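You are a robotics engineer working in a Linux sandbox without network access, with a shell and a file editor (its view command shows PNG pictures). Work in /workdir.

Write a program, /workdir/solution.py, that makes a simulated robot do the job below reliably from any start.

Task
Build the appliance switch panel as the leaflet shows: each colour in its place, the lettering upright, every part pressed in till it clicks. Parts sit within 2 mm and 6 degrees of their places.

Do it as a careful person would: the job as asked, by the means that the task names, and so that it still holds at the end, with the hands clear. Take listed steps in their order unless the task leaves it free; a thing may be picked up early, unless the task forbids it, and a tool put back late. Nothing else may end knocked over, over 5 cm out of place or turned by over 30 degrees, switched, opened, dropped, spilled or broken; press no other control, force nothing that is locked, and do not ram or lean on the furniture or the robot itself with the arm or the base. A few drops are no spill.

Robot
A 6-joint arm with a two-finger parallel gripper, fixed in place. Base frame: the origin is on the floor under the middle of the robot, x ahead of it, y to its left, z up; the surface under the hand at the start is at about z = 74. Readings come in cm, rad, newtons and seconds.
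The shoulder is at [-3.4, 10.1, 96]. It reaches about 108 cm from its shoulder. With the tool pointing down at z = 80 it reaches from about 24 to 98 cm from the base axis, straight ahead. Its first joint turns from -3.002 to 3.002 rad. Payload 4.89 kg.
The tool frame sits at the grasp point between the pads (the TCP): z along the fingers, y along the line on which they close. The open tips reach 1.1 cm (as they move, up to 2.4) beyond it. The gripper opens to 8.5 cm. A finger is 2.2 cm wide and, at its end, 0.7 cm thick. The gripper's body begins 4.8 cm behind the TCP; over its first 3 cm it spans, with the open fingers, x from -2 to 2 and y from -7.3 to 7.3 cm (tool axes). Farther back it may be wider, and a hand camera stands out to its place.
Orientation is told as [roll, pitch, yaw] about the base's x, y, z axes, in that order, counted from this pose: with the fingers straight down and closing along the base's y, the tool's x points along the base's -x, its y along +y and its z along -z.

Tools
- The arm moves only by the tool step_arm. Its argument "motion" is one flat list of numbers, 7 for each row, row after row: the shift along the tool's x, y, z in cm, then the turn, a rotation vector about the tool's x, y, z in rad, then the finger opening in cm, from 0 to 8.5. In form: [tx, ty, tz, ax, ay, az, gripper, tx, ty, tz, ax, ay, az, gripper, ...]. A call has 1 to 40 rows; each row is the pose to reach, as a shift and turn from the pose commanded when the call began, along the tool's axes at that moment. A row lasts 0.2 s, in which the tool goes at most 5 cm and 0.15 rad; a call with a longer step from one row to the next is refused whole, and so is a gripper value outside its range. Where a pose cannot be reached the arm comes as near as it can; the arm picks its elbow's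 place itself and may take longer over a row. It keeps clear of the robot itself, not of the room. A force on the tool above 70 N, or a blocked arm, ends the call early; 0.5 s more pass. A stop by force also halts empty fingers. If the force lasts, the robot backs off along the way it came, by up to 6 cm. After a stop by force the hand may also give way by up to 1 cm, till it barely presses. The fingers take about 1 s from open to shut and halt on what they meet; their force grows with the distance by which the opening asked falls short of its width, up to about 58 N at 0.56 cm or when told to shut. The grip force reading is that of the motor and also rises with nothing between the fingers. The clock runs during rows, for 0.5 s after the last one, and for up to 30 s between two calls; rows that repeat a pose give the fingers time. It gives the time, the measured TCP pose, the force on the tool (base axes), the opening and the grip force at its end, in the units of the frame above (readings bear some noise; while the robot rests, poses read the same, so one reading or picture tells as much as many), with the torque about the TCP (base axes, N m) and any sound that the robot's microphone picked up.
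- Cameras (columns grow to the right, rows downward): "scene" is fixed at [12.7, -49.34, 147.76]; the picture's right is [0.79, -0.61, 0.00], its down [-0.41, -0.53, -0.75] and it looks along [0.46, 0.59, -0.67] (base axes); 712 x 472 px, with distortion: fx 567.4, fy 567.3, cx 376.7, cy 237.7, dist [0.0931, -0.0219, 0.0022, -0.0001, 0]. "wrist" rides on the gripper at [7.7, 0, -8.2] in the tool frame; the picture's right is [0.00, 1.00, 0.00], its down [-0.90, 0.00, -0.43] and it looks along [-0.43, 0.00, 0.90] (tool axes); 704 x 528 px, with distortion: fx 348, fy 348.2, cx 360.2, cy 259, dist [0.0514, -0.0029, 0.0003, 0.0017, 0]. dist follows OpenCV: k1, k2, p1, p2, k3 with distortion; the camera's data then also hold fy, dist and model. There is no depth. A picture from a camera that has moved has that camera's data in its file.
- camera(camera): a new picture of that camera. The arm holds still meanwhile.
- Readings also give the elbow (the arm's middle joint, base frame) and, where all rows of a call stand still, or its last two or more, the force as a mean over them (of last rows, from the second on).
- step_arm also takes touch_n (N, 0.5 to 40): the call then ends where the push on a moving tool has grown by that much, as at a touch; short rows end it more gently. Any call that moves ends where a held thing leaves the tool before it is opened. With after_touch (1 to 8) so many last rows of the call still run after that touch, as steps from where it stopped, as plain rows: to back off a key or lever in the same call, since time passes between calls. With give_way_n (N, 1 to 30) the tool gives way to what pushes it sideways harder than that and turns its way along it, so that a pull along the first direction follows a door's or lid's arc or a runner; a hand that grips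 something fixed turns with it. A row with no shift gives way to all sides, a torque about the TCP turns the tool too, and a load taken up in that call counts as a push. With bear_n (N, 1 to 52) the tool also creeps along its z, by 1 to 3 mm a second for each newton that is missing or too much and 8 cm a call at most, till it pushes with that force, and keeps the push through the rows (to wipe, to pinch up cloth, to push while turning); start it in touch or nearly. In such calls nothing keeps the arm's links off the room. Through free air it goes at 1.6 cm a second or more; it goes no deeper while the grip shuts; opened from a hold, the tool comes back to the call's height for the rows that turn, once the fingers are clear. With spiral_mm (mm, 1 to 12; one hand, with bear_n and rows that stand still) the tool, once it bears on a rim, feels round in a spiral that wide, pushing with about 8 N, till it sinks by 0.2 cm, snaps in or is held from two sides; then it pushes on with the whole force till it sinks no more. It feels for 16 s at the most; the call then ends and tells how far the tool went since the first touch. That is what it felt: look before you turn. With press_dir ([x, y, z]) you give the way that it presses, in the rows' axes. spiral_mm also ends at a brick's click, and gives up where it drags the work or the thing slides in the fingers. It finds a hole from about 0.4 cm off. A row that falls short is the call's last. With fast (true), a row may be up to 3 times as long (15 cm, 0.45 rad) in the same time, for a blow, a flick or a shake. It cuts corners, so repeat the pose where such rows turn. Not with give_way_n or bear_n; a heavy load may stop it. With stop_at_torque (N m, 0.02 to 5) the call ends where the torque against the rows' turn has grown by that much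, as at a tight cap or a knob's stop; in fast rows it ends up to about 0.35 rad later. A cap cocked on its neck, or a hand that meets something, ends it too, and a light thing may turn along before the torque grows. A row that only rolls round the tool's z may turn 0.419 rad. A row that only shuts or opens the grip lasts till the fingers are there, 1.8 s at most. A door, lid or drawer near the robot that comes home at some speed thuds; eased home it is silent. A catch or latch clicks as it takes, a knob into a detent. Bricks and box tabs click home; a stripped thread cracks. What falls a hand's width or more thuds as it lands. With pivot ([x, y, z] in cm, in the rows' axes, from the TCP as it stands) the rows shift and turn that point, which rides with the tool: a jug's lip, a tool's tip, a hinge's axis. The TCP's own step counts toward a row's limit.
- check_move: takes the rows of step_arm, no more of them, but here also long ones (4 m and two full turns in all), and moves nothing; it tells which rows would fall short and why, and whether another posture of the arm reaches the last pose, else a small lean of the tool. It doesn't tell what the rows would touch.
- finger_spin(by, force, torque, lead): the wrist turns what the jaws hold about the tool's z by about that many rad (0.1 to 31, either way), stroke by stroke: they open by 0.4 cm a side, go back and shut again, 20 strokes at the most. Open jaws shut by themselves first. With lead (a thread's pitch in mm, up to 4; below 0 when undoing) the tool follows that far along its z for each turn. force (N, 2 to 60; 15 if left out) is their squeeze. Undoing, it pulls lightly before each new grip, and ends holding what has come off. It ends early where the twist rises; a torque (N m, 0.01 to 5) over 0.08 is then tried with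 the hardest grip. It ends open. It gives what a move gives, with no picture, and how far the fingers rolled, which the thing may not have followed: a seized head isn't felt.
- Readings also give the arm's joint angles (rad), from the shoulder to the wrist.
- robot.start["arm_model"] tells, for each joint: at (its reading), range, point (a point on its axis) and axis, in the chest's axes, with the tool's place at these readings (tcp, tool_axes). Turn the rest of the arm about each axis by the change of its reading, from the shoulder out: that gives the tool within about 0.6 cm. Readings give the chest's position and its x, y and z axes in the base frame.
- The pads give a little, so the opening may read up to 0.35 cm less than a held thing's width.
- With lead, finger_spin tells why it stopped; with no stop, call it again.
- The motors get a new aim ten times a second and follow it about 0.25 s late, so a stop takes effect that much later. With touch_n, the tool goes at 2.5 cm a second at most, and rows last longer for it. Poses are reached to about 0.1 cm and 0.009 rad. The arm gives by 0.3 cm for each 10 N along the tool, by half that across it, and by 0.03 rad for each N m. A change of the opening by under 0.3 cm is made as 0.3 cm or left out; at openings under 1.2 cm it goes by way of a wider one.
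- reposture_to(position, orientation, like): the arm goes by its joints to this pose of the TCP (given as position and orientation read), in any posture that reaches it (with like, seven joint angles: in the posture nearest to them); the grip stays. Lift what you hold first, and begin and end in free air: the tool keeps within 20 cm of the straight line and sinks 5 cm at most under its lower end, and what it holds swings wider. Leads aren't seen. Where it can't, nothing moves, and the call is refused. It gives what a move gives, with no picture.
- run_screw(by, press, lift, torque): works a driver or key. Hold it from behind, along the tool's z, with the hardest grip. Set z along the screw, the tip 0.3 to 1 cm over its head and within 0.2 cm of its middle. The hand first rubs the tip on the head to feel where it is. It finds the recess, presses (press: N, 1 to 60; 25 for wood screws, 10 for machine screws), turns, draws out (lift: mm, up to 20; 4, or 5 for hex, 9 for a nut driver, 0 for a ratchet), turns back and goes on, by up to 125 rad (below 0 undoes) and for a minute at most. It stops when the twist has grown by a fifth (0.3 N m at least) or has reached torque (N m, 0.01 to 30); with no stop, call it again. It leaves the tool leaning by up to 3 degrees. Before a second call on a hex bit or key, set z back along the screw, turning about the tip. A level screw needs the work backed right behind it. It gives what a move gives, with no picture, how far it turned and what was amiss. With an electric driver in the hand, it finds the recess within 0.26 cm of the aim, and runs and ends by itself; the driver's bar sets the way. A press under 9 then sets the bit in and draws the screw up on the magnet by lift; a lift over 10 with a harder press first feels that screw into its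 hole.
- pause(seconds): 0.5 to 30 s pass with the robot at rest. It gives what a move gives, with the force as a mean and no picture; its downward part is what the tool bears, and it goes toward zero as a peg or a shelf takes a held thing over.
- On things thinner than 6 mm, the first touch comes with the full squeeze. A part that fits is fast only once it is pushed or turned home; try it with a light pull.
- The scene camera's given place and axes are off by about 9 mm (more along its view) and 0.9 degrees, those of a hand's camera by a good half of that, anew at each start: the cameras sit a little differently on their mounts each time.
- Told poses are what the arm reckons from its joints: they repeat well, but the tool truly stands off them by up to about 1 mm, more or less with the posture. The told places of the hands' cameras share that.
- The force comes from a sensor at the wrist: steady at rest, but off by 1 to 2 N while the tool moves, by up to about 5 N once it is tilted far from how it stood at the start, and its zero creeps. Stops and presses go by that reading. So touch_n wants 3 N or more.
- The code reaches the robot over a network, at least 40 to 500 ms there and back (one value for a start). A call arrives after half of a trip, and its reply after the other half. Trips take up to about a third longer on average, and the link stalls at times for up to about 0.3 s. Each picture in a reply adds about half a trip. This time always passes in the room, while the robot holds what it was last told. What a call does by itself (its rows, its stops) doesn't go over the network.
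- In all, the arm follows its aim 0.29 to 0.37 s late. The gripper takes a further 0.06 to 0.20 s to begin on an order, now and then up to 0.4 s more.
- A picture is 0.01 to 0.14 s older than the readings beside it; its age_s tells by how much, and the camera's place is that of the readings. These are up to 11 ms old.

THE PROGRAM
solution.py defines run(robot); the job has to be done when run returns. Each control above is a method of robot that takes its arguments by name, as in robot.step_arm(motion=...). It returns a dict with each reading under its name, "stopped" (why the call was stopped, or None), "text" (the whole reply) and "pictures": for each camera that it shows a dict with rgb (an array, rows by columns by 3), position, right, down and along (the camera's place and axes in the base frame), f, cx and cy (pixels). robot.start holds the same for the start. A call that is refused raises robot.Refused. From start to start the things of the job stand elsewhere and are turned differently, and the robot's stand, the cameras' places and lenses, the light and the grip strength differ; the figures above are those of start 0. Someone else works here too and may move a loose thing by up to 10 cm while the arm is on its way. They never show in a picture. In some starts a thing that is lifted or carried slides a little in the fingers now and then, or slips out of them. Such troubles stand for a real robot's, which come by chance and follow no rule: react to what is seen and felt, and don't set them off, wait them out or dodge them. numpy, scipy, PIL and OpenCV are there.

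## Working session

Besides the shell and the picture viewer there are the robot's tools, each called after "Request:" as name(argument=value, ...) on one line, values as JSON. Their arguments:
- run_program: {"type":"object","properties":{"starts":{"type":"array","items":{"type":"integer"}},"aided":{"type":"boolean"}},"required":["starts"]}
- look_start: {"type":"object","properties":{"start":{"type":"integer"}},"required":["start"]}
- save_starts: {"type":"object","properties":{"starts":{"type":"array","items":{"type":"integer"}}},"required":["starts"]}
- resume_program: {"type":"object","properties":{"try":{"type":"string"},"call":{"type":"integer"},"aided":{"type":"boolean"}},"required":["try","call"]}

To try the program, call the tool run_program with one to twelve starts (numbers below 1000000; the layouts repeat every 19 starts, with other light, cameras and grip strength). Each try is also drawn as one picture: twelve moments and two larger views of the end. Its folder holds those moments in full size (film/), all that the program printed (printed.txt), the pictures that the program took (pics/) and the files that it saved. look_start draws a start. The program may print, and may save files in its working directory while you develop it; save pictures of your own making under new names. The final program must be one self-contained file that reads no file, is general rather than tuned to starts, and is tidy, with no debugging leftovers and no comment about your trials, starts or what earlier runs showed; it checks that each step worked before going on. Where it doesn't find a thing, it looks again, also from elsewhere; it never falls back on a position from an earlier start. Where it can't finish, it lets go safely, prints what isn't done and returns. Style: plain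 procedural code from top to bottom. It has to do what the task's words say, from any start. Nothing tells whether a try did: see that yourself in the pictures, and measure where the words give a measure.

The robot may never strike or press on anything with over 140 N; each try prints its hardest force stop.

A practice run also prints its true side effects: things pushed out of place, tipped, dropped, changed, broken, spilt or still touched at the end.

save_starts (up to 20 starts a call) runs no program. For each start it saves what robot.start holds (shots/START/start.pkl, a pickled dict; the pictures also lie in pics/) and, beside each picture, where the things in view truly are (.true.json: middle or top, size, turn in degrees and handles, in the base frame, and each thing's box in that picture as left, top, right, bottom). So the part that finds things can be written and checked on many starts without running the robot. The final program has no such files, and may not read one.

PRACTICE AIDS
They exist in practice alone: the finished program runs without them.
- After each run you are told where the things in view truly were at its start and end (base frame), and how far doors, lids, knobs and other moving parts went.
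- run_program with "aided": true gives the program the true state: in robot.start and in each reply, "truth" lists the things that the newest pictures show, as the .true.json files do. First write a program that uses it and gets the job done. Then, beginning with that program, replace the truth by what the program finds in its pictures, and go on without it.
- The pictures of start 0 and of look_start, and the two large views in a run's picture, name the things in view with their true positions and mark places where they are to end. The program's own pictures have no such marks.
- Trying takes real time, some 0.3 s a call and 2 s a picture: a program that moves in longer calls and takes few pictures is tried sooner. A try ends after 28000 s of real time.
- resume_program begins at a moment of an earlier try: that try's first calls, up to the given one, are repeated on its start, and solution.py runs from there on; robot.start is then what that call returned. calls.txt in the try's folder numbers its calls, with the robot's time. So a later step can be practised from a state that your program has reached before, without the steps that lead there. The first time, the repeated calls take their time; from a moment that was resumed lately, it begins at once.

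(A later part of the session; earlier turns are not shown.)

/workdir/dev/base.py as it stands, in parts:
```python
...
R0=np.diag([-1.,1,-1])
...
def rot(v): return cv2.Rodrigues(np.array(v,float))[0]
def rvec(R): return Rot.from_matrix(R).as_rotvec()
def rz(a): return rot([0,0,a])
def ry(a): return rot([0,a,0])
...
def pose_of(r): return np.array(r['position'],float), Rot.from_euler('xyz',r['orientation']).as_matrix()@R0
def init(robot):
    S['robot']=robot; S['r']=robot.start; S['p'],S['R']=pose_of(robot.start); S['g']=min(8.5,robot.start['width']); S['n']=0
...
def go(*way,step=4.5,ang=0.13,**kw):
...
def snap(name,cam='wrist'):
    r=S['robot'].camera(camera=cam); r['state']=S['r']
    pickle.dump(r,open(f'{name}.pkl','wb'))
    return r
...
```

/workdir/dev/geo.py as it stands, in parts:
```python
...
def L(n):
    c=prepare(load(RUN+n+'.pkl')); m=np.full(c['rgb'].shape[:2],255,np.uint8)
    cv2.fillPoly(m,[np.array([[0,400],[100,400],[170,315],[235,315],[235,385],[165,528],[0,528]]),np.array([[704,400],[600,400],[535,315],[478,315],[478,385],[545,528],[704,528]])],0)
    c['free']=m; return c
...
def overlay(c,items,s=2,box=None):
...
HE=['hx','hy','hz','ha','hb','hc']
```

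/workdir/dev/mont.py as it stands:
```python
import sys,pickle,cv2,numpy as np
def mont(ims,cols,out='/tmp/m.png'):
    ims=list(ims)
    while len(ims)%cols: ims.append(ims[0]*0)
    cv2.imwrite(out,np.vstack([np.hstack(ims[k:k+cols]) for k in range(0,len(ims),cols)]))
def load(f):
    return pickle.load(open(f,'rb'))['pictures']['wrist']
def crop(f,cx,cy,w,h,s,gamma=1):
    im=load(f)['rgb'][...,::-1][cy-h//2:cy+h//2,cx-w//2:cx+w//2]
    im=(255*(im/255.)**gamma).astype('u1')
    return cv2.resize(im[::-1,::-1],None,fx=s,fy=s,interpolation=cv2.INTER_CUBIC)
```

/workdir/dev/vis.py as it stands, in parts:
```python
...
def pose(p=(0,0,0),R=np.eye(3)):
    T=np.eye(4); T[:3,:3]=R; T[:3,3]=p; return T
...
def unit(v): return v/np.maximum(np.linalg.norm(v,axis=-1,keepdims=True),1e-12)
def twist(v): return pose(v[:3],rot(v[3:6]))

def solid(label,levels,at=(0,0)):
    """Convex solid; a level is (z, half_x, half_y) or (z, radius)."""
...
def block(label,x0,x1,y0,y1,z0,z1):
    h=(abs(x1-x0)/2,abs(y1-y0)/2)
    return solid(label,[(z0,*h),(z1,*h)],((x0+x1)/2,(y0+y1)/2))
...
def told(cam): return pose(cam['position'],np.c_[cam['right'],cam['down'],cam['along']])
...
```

View /tmp/m.png

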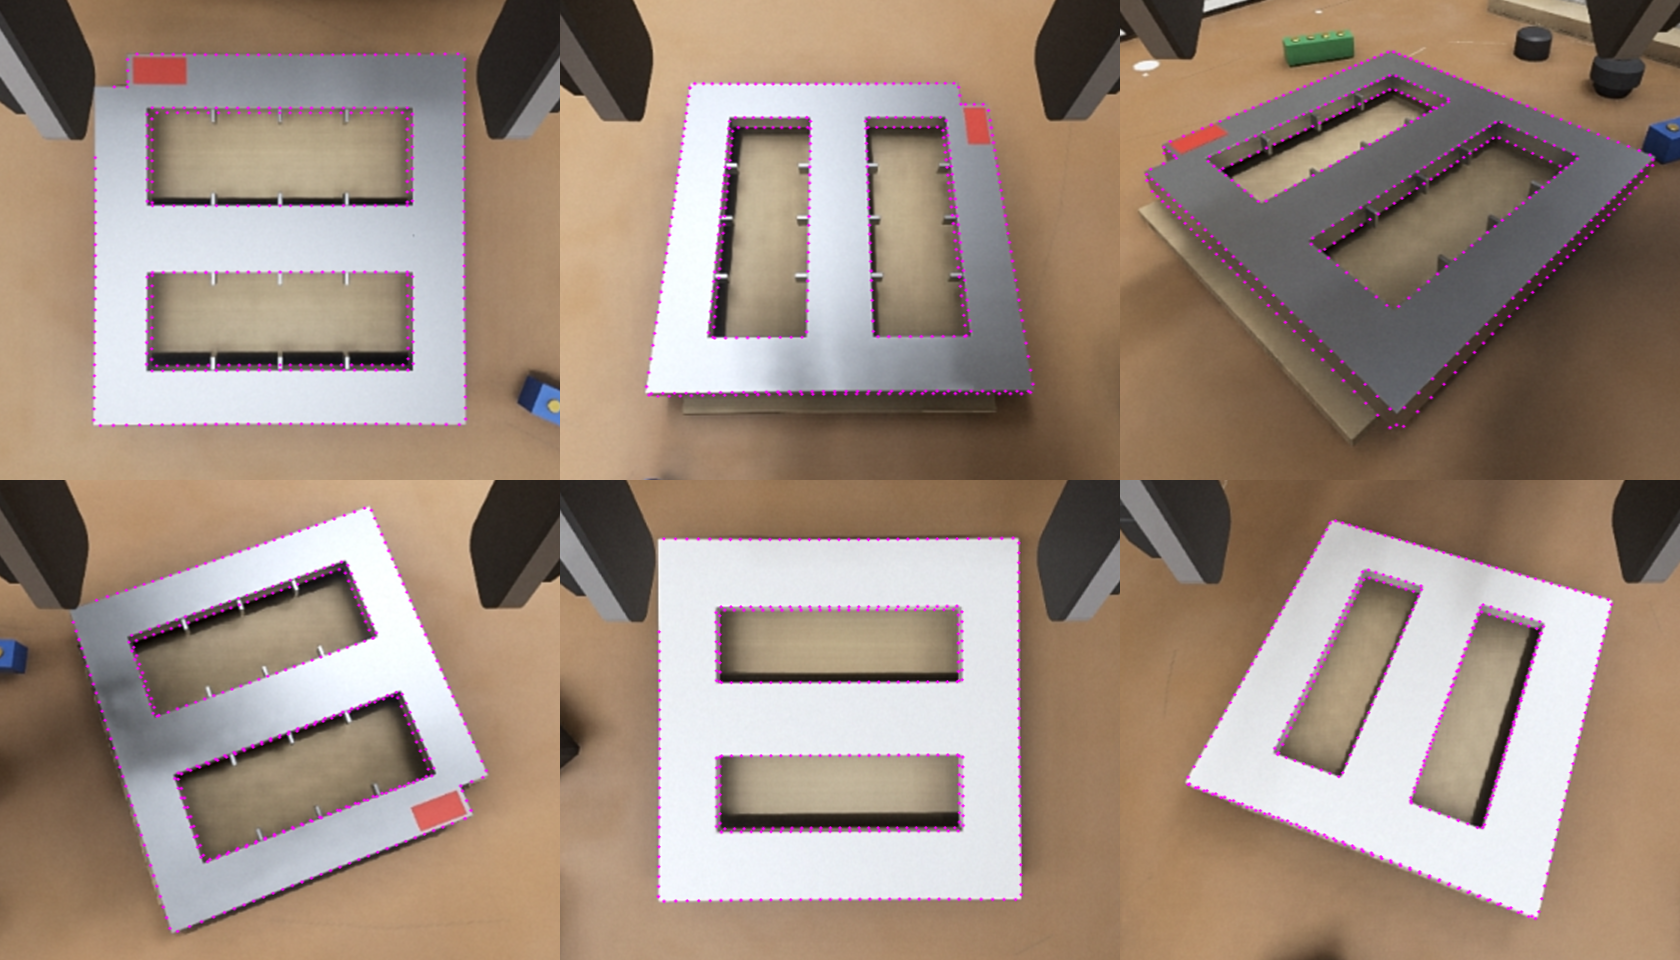

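```bash
cd /workdir; cat > dev/tri.py <<'EOF'
from geo import *
par=pickle.load(open('dev/he.pkl','rb'))
H=twist([par[k] for k in HE])
def ray(c,uv):
    K=np.array([[c['f'],0,c['cx']],[0,c['fy'],c['cy']],[0,0,1]])
    x=cv2.undistortPoints(np.array([[uv]],float),K,c['dist'])[0,0]; C=told(c)@H
    return C[:3,3],unit(C[:3,:3]@[*x,1])
def tri(*a):
    A=0;b=0
    for c,uv in a:
        o,d=ray(c,uv); M=np.eye(3)-np.outer(d,d); A=A+M; b=b+M@o
    return np.linalg.solve(A,b).round(2)
if __name__=='__main__':
    a,b=L('box07'),L('box02')
    f=lambda x,y,ox=0:(560-(x-ox+.5)/2-.5,415-(y+.5)/2-.5)
    for n,p,q in [('rimFL',(240,157),(1271,84)),('rimNL',(134,450),(919,243)),('rimNR',(758,449),(1119,646)),('rimFR',(610,157),(1523,388)),('holeL',(359,402),(1130,332)),('holeR',(505,402),(1192,436)),('green',(353,303),(1234,264)),('blue',(499,302),(1313,378)),('seatL_NL',(289,312),(1187,229)),('seatR_FR',(558,284),(1368,414)),('postFR',(583,187),(1455,383))]:
        print(n,tri((a,f(*p)),(b,f(*q,800))))
EOF
python dev/tri.py
```

```text
rimFL [69.63 18.29 79.52]
rimNL [55.22 18.34 79.51]
rimNR [55.37  3.74 79.18]
rimFR [69.73  3.81 79.37]
holeL [60.44 13.49 75.41]
holeR [60.47  8.69 75.33]
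green [65.48 13.94 75.54]
blue [65.53  8.29 75.47]
seatL_NL [64.59 16.23 75.84]
seatR_FR [66.33  6.   75.75]
postFR [68.27  5.07 78.88]
```

```bash
cd /workdir; cat > dev/g2.py <<'EOF'
from tri import *
par.update(bx=62.45,by=11.08,ba=0,bo=7.25,bi=7.0,rim=79.5,fl=75.45,bd=9.3,bz=75.2,ox=-2.0,oy=2.4,orr=1.02,sx=3.05,sy=2.8,six=.68,siy=2.1,sw=.25,sh=.4,mx=.35,my=1.5,po=5.5,pz=78.7,ko=5.85,kz=79.45)
def flat(s):
    s['edges']=s['edges'][len(s['edges'])//3:2*len(s['edges'])//3].copy(); s['edges'][:,3]=[0,0,1]; s['edges'][:,2]=[0,0,-1]; return s
def build(p):
    g=type('o',(),p)
    S=[block('w',-g.bo,-g.bi,-g.bo,g.bo,g.bz,g.rim),block('w',g.bi,g.bo,-g.bo,g.bo,g.bz,g.rim),block('w',-g.bi,g.bi,-g.bo,-g.bi,g.bz,g.rim),block('w',-g.bi,g.bi,g.bi,g.bo,g.bz,g.rim),block('w',-g.bi,g.bi,-g.bi,g.bi,g.bz,g.fl),
       block('b',-g.bd,g.bd,-g.bd,g.bd,74,g.bz),block('r',g.ko,g.bi,g.ko,g.bi,g.pz,g.kz)]
    for s in(1,-1):
        S+=[flat(solid('h',[(g.fl,g.orr),(g.fl+.001,g.orr)],(g.ox,s*g.oy))),flat(solid('m',[(g.fl,g.mx,g.my),(g.fl+.02,g.mx,g.my)],(g.sx,s*g.sy)))]
        for t in(1,-1):
            S+=[block('w',s*g.po,s*g.bi,t*g.po,t*g.bi,g.fl,g.pz),block('w',g.sx+t*g.six,g.sx+t*(g.six+g.sw),s*g.sy-g.siy,s*g.sy+g.siy,g.fl,g.fl+g.sh),
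                block('w',g.sx-g.six-g.sw,g.sx+g.six+g.sw,s*g.sy+t*g.siy,s*g.sy+t*(g.siy+g.sw),g.fl,g.fl+g.sh)]
    return dict(b=(S,pose([g.bx,g.by,0],rot([0,0,g.ba]))))
obs=[(L(f'box{i:02d}'),'b') for i in range(8)]
fr='bx by ba bo bi rim fl bd bz ox oy orr sx sy six siy sw sh mx my po pz ko kz'.split()
o=fit(par,fr,build,obs,(3,2,1.5,1,1))
mont([overlay(c,i,2,(800,700)) for c,i in (o[0],o[7])],2)
EOF
time python dev/g2.py
```

```text
median res 0.195 {'bx': 62.43, 'by': 11.115, 'ba': 0.0, 'bo': 7.306, 'bi': 7.034, 'rim': 79.447, 'fl': 75.465, 'bd': 9.008, 'bz': 75.165, 'ox': -2.003, 'oy': 2.403, 'orr': 1.016, 'sx': 3.013, 'sy': 2.812, 'six': 0.676, 'siy': 2.08, 'sw': 0.233, 'sh': 0.371, 'mx': 0.341, 'my': 1.498, 'po': 5.458, 'pz': 78.639, 'ko': 5.837, 'kz': 79.47}
real	0m3.999s
user	0m6.208s
sys	0m0.104s
```

View /tmp/m.png

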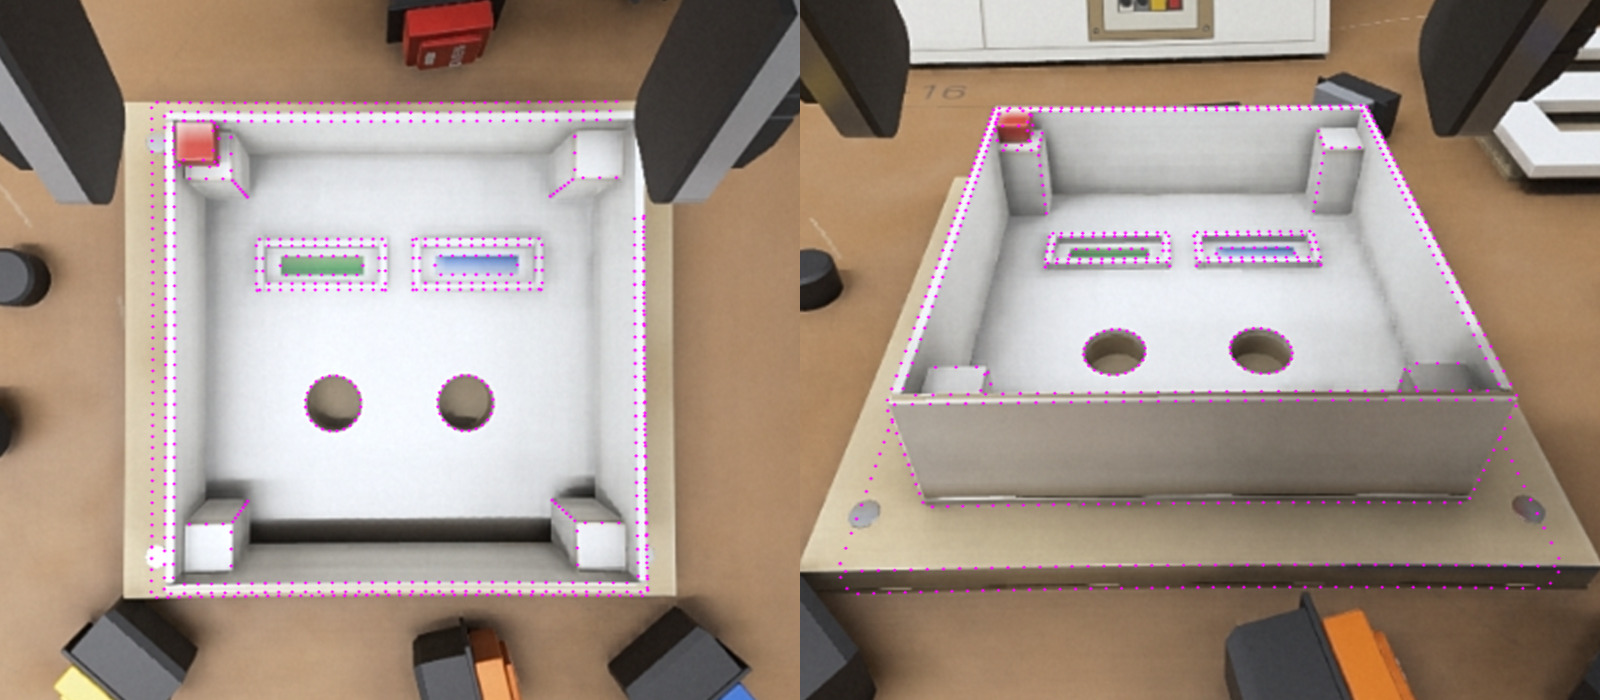

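```bash
cd /workdir; cat > dev/g3.py <<'EOF'
from tri import *
d=np.radians
def side(x,y,yaw,tilt,z): return pose([x,y,z],rot([0,0,yaw])@rot([0,-tilt,0]))
# module frame: z=0 under the flange
par.update(bx=1.13,by=1.78,bz=1.8,ch=.3,cw=.1,fx=1.23,fy=2.1,ft=.15,ex=1.2,ey=1.5,ez=1.15,rx=.9,ry=1.15,rz=1.45,sr=.3,sz=2.2)
inst={'dim':(46.85,-17.3,-86,2.05),'fuse':(51.85,-23.8,-97,1.55),'hob':(50.05,8.6,103,1.7),'fri':(50.35,1.0,41,1.7)}
for k,(x,y,a,h) in inst.items():
    o=h-1.8; par.update({k+'x':x+o*np.cos(d(a)),k+'y':y+o*np.sin(d(a)),k+'a':d(a),k+'t':d(87),k+'z':75.23})
def build(p):
    g=type('o',(),p)
    base=[solid('k',[(-g.bz,g.bx-g.cw,g.by-g.cw),(-g.bz+g.ch,g.bx,g.by),(0,g.bx,g.by)]),solid('k',[(0,g.fx,g.fy),(g.ft,g.fx,g.fy)]),solid('c',[(g.ft,g.ex,g.ey),(g.ez,g.ex,g.ey)])]
    rock=solid('c',[(g.ez,g.rx,g.ry),(g.rz,g.rx,g.ry)]); sp=solid('s',[(g.ez,g.sr),(g.sz,g.sr)])
    return {k:(base+{'dim':[sp],'fuse':[]}.get(k,[rock]),side(*[p[k+s] for s in 'xyatz'])) for k in inst}
obs=[(L(f'dim{i}'),k) for i in range(16,20) for k in('dim','fuse')]+[(L('hob20'),'hob'),(L('hob21'),'hob'),(L('hob22'),'fri'),(L('hob20'),'fri')]
fit(par,[k+s for k in inst for s in 'xya'],build,obs,(6,4,3),.2)
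fit(par,[k+s for k in inst for s in 'xya']+'bx by bz fx fy ex ey ez rx ry rz sr sz'.split(),build,obs,(3,3,2),.2)
o=fit(par,[k+s for k in inst for s in 'xyatz']+'bx by bz ch cw fx fy ft ex ey ez rx ry rz sr sz'.split(),build,obs,(2,1.5,1,1),.2)
mont([overlay(c,i,3,(420,380)) for c,i in o],4)
EOF
time python dev/g3.py
cat > dev/g4.py <<'EOF'
from tri import *
d=np.radians
par.update(cx=41.55,cy=16.7,ca=d(-98),c1=.6,c2=1.0,c3=.9,c4=.8,c5=1.2,c6=1.9,gx=59.35,gy=26.6,g1=.75,g2=.95,g3=.7,g4=1.25,g5=1.7,g6=.9,g7=2.0,kx=65.05,ky=25.3,k1=1.05,k2=1.3,k3=.95,k4=1.4,tx=54.55,ty=29.4,ta=d(67),t1=2,t2=.6,t3=1.3)
def build(p):
    g=type('o',(),p)
    return dict(c=([solid('r',[(0,g.c1,g.c2),(g.c3,g.c1,g.c2)]),solid('r',[(g.c3,g.c4,g.c5),(g.c6,g.c4,g.c5)])],pose([g.cx,g.cy,73.98],rot([0,0,g.ca]))),
     g=([solid('k',[(0,g.g1),(g.g3,g.g2)]),solid('k',[(g.g3,g.g4),(g.g5,g.g4),(g.g7,g.g6)])],pose([g.gx,g.gy,73.98])),
     k=([solid('k',[(0,g.k1),(g.k2,g.k1),(g.k4,g.k3)])],pose([g.kx,g.ky,73.98])),
     t=([solid('k',[(0,g.t1,g.t2),(g.t3,g.t1,g.t2)])],pose([g.tx,g.ty,73.98],rot([0,0,g.ta]))))
obs=[(L(f'carr{i}'),'c') for i in range(23,26)]+[(L(f'grom{i}'),k) for i in range(26,29) for k in 'gkt']
fit(par,'cx cy ca gx gy kx ky tx ty ta'.split(),build,obs,(5,4,3),.2)
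o=fit(par,'cx cy ca gx gy kx ky tx ty ta c1 c2 c3 c4 c5 c6 g1 g2 g3 g4 g5 g6 g7 k1 k2 k3 k4 t1 t2 t3'.split(),build,obs,(3,2,1.5,1,1),.2)
mont([overlay(c,i,4,(400,300)) for c,i in o],4,'/tmp/m2.png')
EOF
python dev/g4.py
```

```text
median res 0.76 {'dimx': 46.8617, 'dimy': -17.3905, 'dima': -1.4961, 'fusex': 51.972, 'fusey': -23.386, 'fusea': -1.701, 'hobx': 50.1292, 'hoby': 8.4278, 'hoba': 1.7976, 'frix': 50.194, 'friy': 0.805, 'fria': 0.71}
median res 0.437 {'dimx': 46.8591, 'dimy': -17.3632, 'dima': -1.5014, 'fusex': 51.978, 'fusey': -23.36, 'fusea': -1.699, 'hobx': 50.1409, 'hoby': 8.381, 'hoba': 1.801, 'frix': 50.147, 'friy': 0.758, 'fria': 0.704, 'bx': 1.137, 'by': 1.811, 'bz': 1.969, 'fx': 1.195, 'fy': 2.096, 'ex': 1.208, 'ey': 1.485, 'ez': 1.112, 'rx': 0.898, 'ry': 1.111, 'rz': 1.389, 'sr': 0.298, 'sz': 2.03}
median res 0.268 {'dimx': 46.8507, 'dimy': -17.405, 'dima': -1.5044, 'dimt': 1.5291, 'dimz': 75.2561, 'fusex': 51.964, 'fusey': -23.396, 'fusea': -1.702, 'fuset': 1.522, 'fusez': 75.261, 'hobx': 50.1352, 'hoby': 8.3986, 'hoba': 1.8014, 'hobt': 1.5392, 'hobz': 75.2625, 'frix': 50.168, 'friy': 0.785, 'fria': 0.707, 'frit': 1.537, 'friz': 75.258, 'bx': 1.147, 'by': 1.807, 'bz': 1.946, 'ch': 0.34, 'cw': 0.155, 'fx': 1.196, 'fy': 2.092, 'ft': 0.193, 'ex': 1.196, 'ey': 1.493, 'ez': 1.147, 'rx': 0.902, 'ry': 1.116, 'rz': 1.404, 'sr': 0.296, 'sz': 2.071}
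median res 0.49 {'cx': 41.571, 'cy': 16.708, 'ca': -1.706, 'gx': 59.376, 'gy': 26.544, 'kx': 65.053, 'ky': 25.315, 'tx': 54.608, 'ty': 29.324, 'ta': 1.178}
median res 0.171 {'cx': 41.579, 'cy': 16.7, 'ca': -1.71, 'gx': 59.368, 'gy': 26.551, 'kx': 65.036, 'ky': 25.325, 'tx': 54.511, 'ty': 29.394, 'ta': 1.173, 'c1': 0.442, 'c2': 1.094, 'c3': 0.916, 'c4': 0.791, 'c5': 1.18, 'c6': 1.867, 'g1': 0.777, 'g2': -6.881, 'g3': 0.812, 'g4': 1.249, 'g5': 1.725, 'g6': 0.899, 'g7': 2.035, 'k1': 1.047, 'k2': 1.281, 'k3': 1.062, 'k4': 1.331, 't1': 2.007, 't2': 0.607, 't3': 1.444}
real	0m4.437s
user	0m7.970s
sys	0m0.076s
```

View /tmp/m.png

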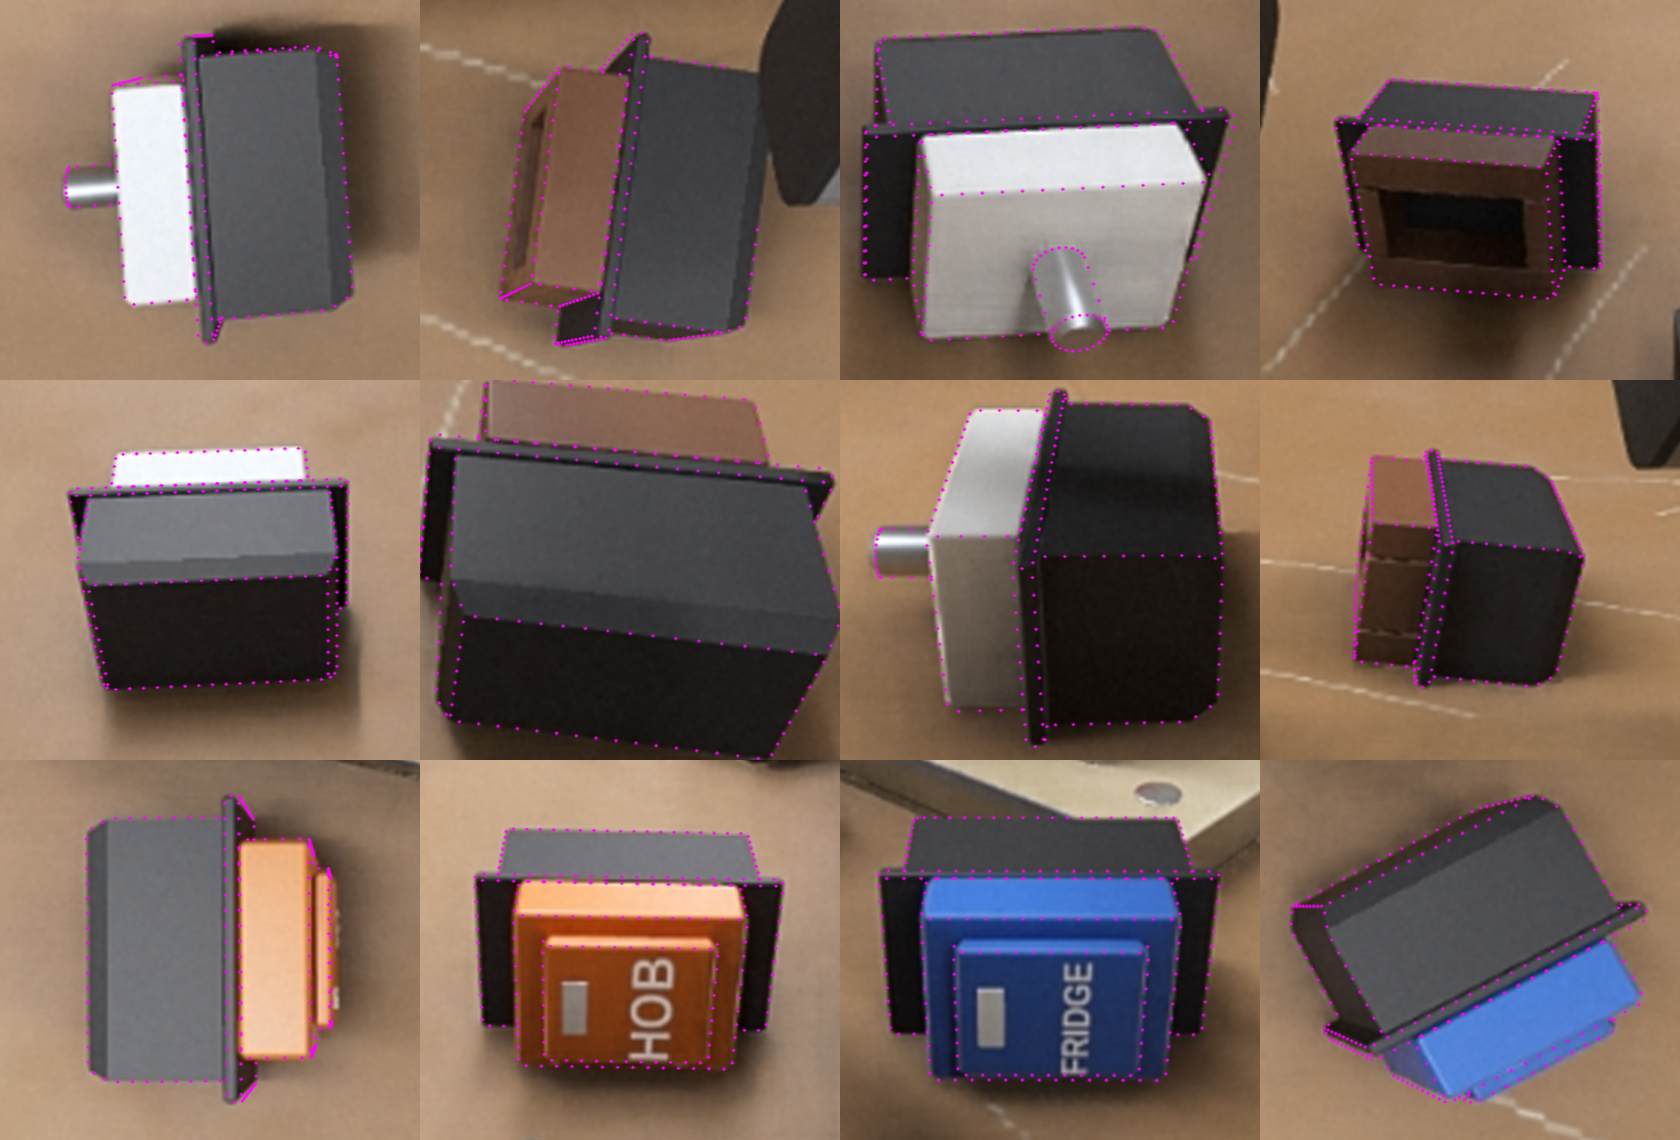

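View /tmp/m2.png

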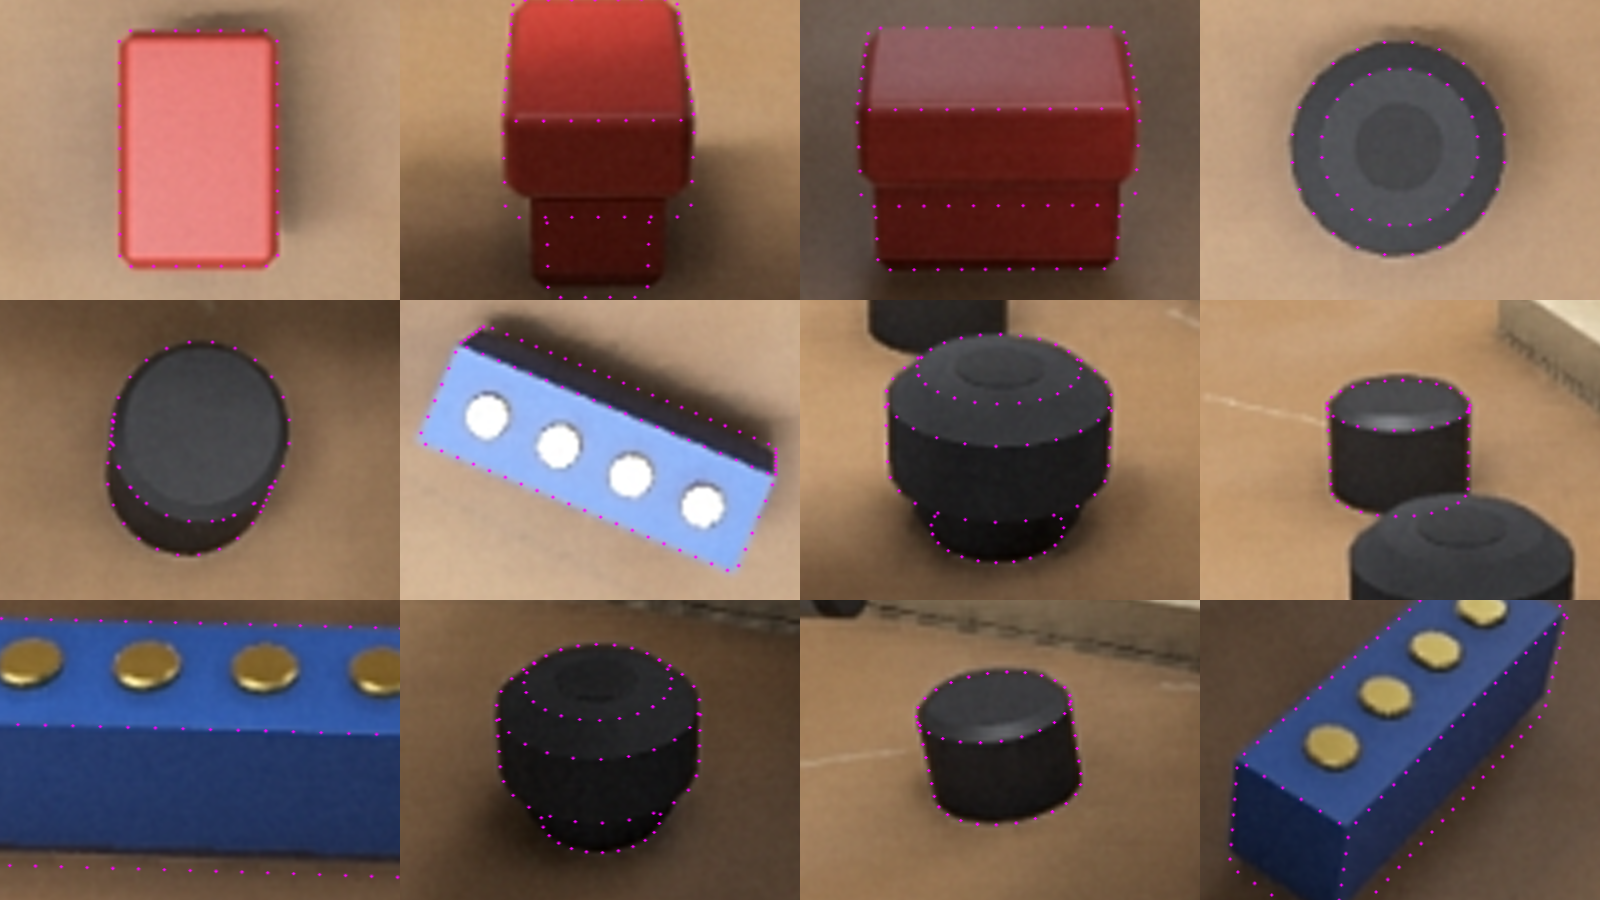

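```bash
cd /workdir; cat > dev/e3.py <<'EOF'
def tip(w): return np.sqrt(33.06-(w/2-0.55)**2)-3.3
def show(tag,r):
    extra={k:v for k,v in r.items() if k not in('text','time','position','orientation','wrist_force','torque','width','gripper_force','joint angles','elbow',"joints allow a turn about the tool's z of",'chest position','chest axes','truth','pictures','stopped')}
    last=[l for l in r['text'].split('\n') if ':' not in l[:45] or l.startswith('stop')]
    print(tag,r['position'],r['orientation'],'F',r['wrist_force'],'w',r['width'],r['gripper_force'],r['stopped'] or '',extra or '',last or '')
def settle(p,R):
    r=go((p,R,None),(p,R,None))
    q,Q=pose_of(r); print('  err',(q-p).round(2),rvec(Q@R.T).round(4))
def over(p,R,g=None,z=90):
    a=S['p'].copy(); a[2]=z; b=np.array(p,float); b[2]=z
    go((a,None,None),(b,R,g),(p,R,g))
def pick(xy,ztip,yaw,w,op):
    R=rz(yaw)@R0; p=np.array([*xy,ztip+tip(w)])
    over(p+[0,0,4],R,op); settle(p,R); show('grip',go((None,None,0))); show('lift',go((p+[0,0,6],None,None)))
def probe(xy,ztip,yaw,w,name,n=8,dz=0.15,start=0.5):
    R=rz(yaw)@R0; p=np.array([*xy,ztip+tip(w)])
    over(p+[0,0,2.5],R); snap(name); settle(p+[0,0,start],R)
    for i in range(1,n+1):
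        r=go((p+[0,0,start-i*dz],R,None)); show(f'  {name} {start-i*dz:.2f} dz={r["position"][2]-p[2]:.2f}',r)
        if r['wrist_force'][2]>40: break
    go((p+[0,0,0.0],R,None)); go((None,None,w+0.7)); go((p+[0,0,8],R,None)); snap(name+'_after')
def run(robot):
    init(robot); B=np.array([62.43,11.115])
    for i,yaw in enumerate([-38,52]):
        go(([33,-23,108],rz(d(yaw))@ry(d(-42))@R0 if i else rz(d(52))@ry(d(-42))@R0@rz(d(-90)),3)); snap(f'hand{i}','scene')
    go(([45,10,100],R0,4))
    pick([59.37,26.55],74.95,0,2.5,4); probe(B+[-2,2.4],75.5+0.15,0,2.5,'grommet',16,start=1.05)
    pick([54.51,29.39],74.55,1.173-np.pi/2+np.pi/2,1.2,2.6); probe(B+[3,-2.8],75.5+0.55,d(90),1.2,'block',14,start=0.6)
    pick([61.4,41.08],75.35,d(90),2.5,4.2); probe(B,78.85,d(90),2.5,'frame',16,start=1.05)
    for name,c,yaw,slot in [('hob',[50.135,8.4],1.8014,[3.1,1.25]),('dim',[46.85,-17.405],-1.5044,[-3.1,3.75]),('fuse',[51.964,-23.396],-1.702,[-3.1,-3.75])]:
        Rm=rz(yaw)@ry(d(-87.5)); Tm=np.array([*c,75.25])
        th=d(30); R=rz(yaw)@ry(-th)@R0
        if np.cos(yaw)<-0.7: print('limit')
        p=Tm+Rm@[0,0,0.07]+R[:,2]*(0.45-tip(4.2))
        over(p-5*R[:,2],R,5.6,92); snap(name+'_pre'); settle(p,R); show('grip',go((None,None,0))); go((p+[0,0,8],None,None)); snap(name+'_held')
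        Rg=Rm.T@R; pg=Rm.T@(p-Tm)
        Ru=rz(d(90)); c=np.array([40,30,76.0]); R2=Ru@Rg; p2=c+Ru@pg
        over(p2+[0,0,1],R2,None,90); snap(name+'_turned'); show('down',go((p2-[0,0,.5],R2,None),step=0.2,touch_n=3)); go((None,None,5.6)); go((p2-5*R2[:,2],None,None)); 
        over(c+[0,0,9],rz(d(90))@R0,4.4); snap(name+'_up')
        pick(c[:2],76.3,d(90),3,4.4); probe(B+slot,79.5+0.3,d(-90),3,name,16,dz=0.25,start=2.25)
    pick([78.467,-11.864],75.5,d(90),3.06,4.4); probe(B,80.9,d(90),3.06,'cover',8,start=1.05)
    snap('cover_scene','scene')
    go((None,None,0)); p=np.array([*B,80.3+2.42]); R=rz(d(0))@R0; over(p+[0,0,1.5],R)
    for i in range(14):
        r=go((p+[0,0,1-i*.2],R,None)); show(f' press dz={r["position"][2]-p[2]:.2f}',r)
        if r['wrist_force'][2]>45: break
    go((p+[0,0,8],R,4)); snap('cover_done')
    pick([65.04,25.32],74.4,0,2.1,3.6); probe(B+[-3.1,3.75],80.7+0.4,0,2.1,'knob',16,start=1.2)
    pick([41.58,16.7],75.1,-1.71+np.pi/2,1.6,3); probe(B+[-3.1,-3.75],80.65+0.1,0,1.6,'carrier',16,start=1.2)
    over([60,11,92],R0,8.5); snap('end')
EOF
cat dev/base.py dev/e3.py > solution.py
```

```text
(no output)
```

Request:
run_program(starts=[0])

```text
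start 0: the program ran to its end; ended at 349 s after 271 calls; force stops 7, the hardest at 144 N; side effects: none; picture: runs/005_start0/film.png
truly, at the start (base frame, cm): cable grommet middle [59.4, 26.5, 75.0], turned 12.0 degrees; cable grommet middle [63.6, -7.5, 75.0], turned -97.0 degrees; earth terminal block middle [73.7, 34.8, 74.7], turned 65.0 degrees; neutral terminal block middle [54.6, 29.3, 74.7], turned 67.0 degrees; grid frame middle [61.5, 41.0, 75.6], turned -90.0 degrees; oven switch module middle [74.8, 9.4, 75.2], turned 7.0 degrees; hob switch module middle [50.1, 8.5, 75.2], turned 103.0 degrees; fridge switch module middle [50.4, 0.9, 75.2], turned 41.0 degrees; dishwasher switch module middle [57.6, -11.1, 75.2], turned 162.0 degrees; dimmer module middle [46.9, -17.4, 75.2], turned -86.0 degrees; fan module middle [77.2, 2.1, 75.2], turned -50.0 degrees; microwave switch module middle [51.1, 20.9, 75.2], turned -41.0 degrees; fuse module middle [51.9, -23.9, 75.2], turned -97.0 degrees; cover plate middle [78.5, -12.0, 75.6], turned -90.0 degrees; fuse carrier middle [41.6, 16.6, 74.9], turned -98.0 degrees; control knob middle [76.4, 58.1, 74.7], turned -164.0 degrees
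truly, at the end (base frame, cm): cable grommet middle [60.5, 13.4, 75.7], turned 13.0 degrees; cable grommet middle [63.6, -7.5, 75.0], turned -97.0 degrees; earth terminal block middle [73.7, 34.8, 74.7], turned 65.0 degrees; grid frame middle [62.5, 11.0, 79.1], turned -90.0 degrees; oven switch module middle [74.8, 9.4, 75.2], turned 7.0 degrees; hob switch module middle [65.6, 15.1, 80.3], turned -91.0 degrees; fridge switch module middle [50.4, 0.9, 75.2], turned 41.0 degrees; dishwasher switch module middle [57.6, -11.1, 75.2], turned 162.0 degrees; dimmer module middle [59.4, 15.4, 80.5], turned -90.0 degrees; fan module middle [77.2, 2.1, 75.2], turned -50.0 degrees; microwave switch module middle [51.1, 20.9, 75.2], turned -41.0 degrees; fuse module middle [59.4, 7.2, 79.1], turned -90.0 degrees; cover plate middle [62.7, 10.6, 81.6], turned -87.0 degrees; fuse carrier middle [59.4, 7.2, 80.6], turned -90.0 degrees; control knob middle [76.4, 58.1, 74.7], turned -164.0 degrees; leaflet middle [94.9, 22.7, 87.3], turned -87.0 degrees
dest at 144 N'} ['stops so far: 7, the hardest at 144 N']
  carrier 0.60 dz=0.81 [59.37, 7.28, 84.0] [-0.002, 0.0, 0.004] F [-0.9, -0.3, 3.5] w 1.6 57.5  {'stops so far': '7, the hardest at 144 N'} ['stops so far: 7, the hardest at 144 N']
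  carrier 0.45 dz=0.74 [59.37, 7.3, 83.93] [-0.002, 0.0, 0.004] F [-1.7, 0.0, 5.4] w 1.6 58.2  {'stops so far': '7, the hardest at 144 N'} ['stops so far: 7, the hardest at 144 N']
  carrier 0.30 dz=0.67 [59.35, 7.29, 83.86] [-0.002, -0.002, 0.004] F [-2.7, 0.0, 7.8] w 1.6 57.2  {'stops so far': '7, the hardest at 144 N'} ['stops so far: 7, the hardest at 144 N']
  carrier 0.15 dz=0.65 [59.35, 7.29, 83.84] [-0.002, -0.002, 0.004] F [-3.5, -0.2, 11.5] w 1.6 57.6  {'stops so far': '7, the hardest at 144 N'} ['stops so far: 7, the hardest at 144 N']
  carrier 0.00 dz=0.62 [59.35, 7.29, 83.81] [-0.002, -0.002, 0.004] F [-4.2, 0.1, 13.9] w 1.6 57.5  {'stops so far': '7, the hardest at 144 N'} ['stops so far: 7, the hardest at 144 N']
  carrier -0.15 dz=0.47 [59.38, 7.27, 83.66] [-0.002, -0.002, 0.004] F [-4.7, 0.2, 14.2] w 1.6 57.1  {'stops so far': '7, the hardest at 144 N'} ['stops so far: 7, the hardest at 144 N']
  carrier -0.30 dz=0.43 [59.38, 7.27, 83.62] [-0.002, -0.002, 0.004] F [-5.5, 0.1, 18.0] w 1.6 57.5  {'stops so far': '7, the hardest at 144 N'} ['stops so far: 7, the hardest at 144 N']
  carrier -0.45 dz=0.44 [59.36, 7.27, 83.63] [-0.002, -0.002, 0.004] F [-6.2, 0.5, 20.6] w 1.6 57.5  {'stops so far': '7, the hardest at 144 N'} ['stops so far: 7, the hardest at 144 N']
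  carrier -0.60 dz=0.41 [59.36, 7.26, 83.6] [-0.004, -0.002, 0.004] F [-7.0, 0.2, 23.0] w 1.6 57.6  {'heard': 'snap', 'stops so far': '7, the hardest at 144 N'} ['stops so far: 7, the hardest at 144 N']
  carrier -0.75 dz=-0.02 [59.38, 7.28, 83.17] [-0.004, 0.0, 0.004] F [-4.5, 0.3, 16.3] w 1.6 57.9  {'heard': 'snap', 'stops so far': '7, the hardest at 144 N'} ['stops so far: 7, the hardest at 144 N']
  carrier -0.90 dz=-0.02 [59.38, 7.28, 83.17] [-0.004, 0.0, 0.004] F [-5.4, 0.5, 19.3] w 1.6 58.4  {'stops so far': '7, the hardest at 144 N'} ['stops so far: 7, the hardest at 144 N']
  carrier -1.05 dz=-0.02 [59.38, 7.28, 83.17] [-0.004, 0.0, 0.004] F [-6.9, 0.7, 24.3] w 1.6 57.5  {'stops so far': '7, the hardest at 144 N'} ['stops so far: 7, the hardest at 144 N']
  carrier -1.20 dz=-0.02 [59.38, 7.28, 83.17] [-0.004, 0.0, 0.004] F [-7.3, 0.4, 26.5] w 1.6 57.3  {'stops so far': '7, the hardest at 144 N'} ['stops so far: 7, the hardest at 144 N']
```

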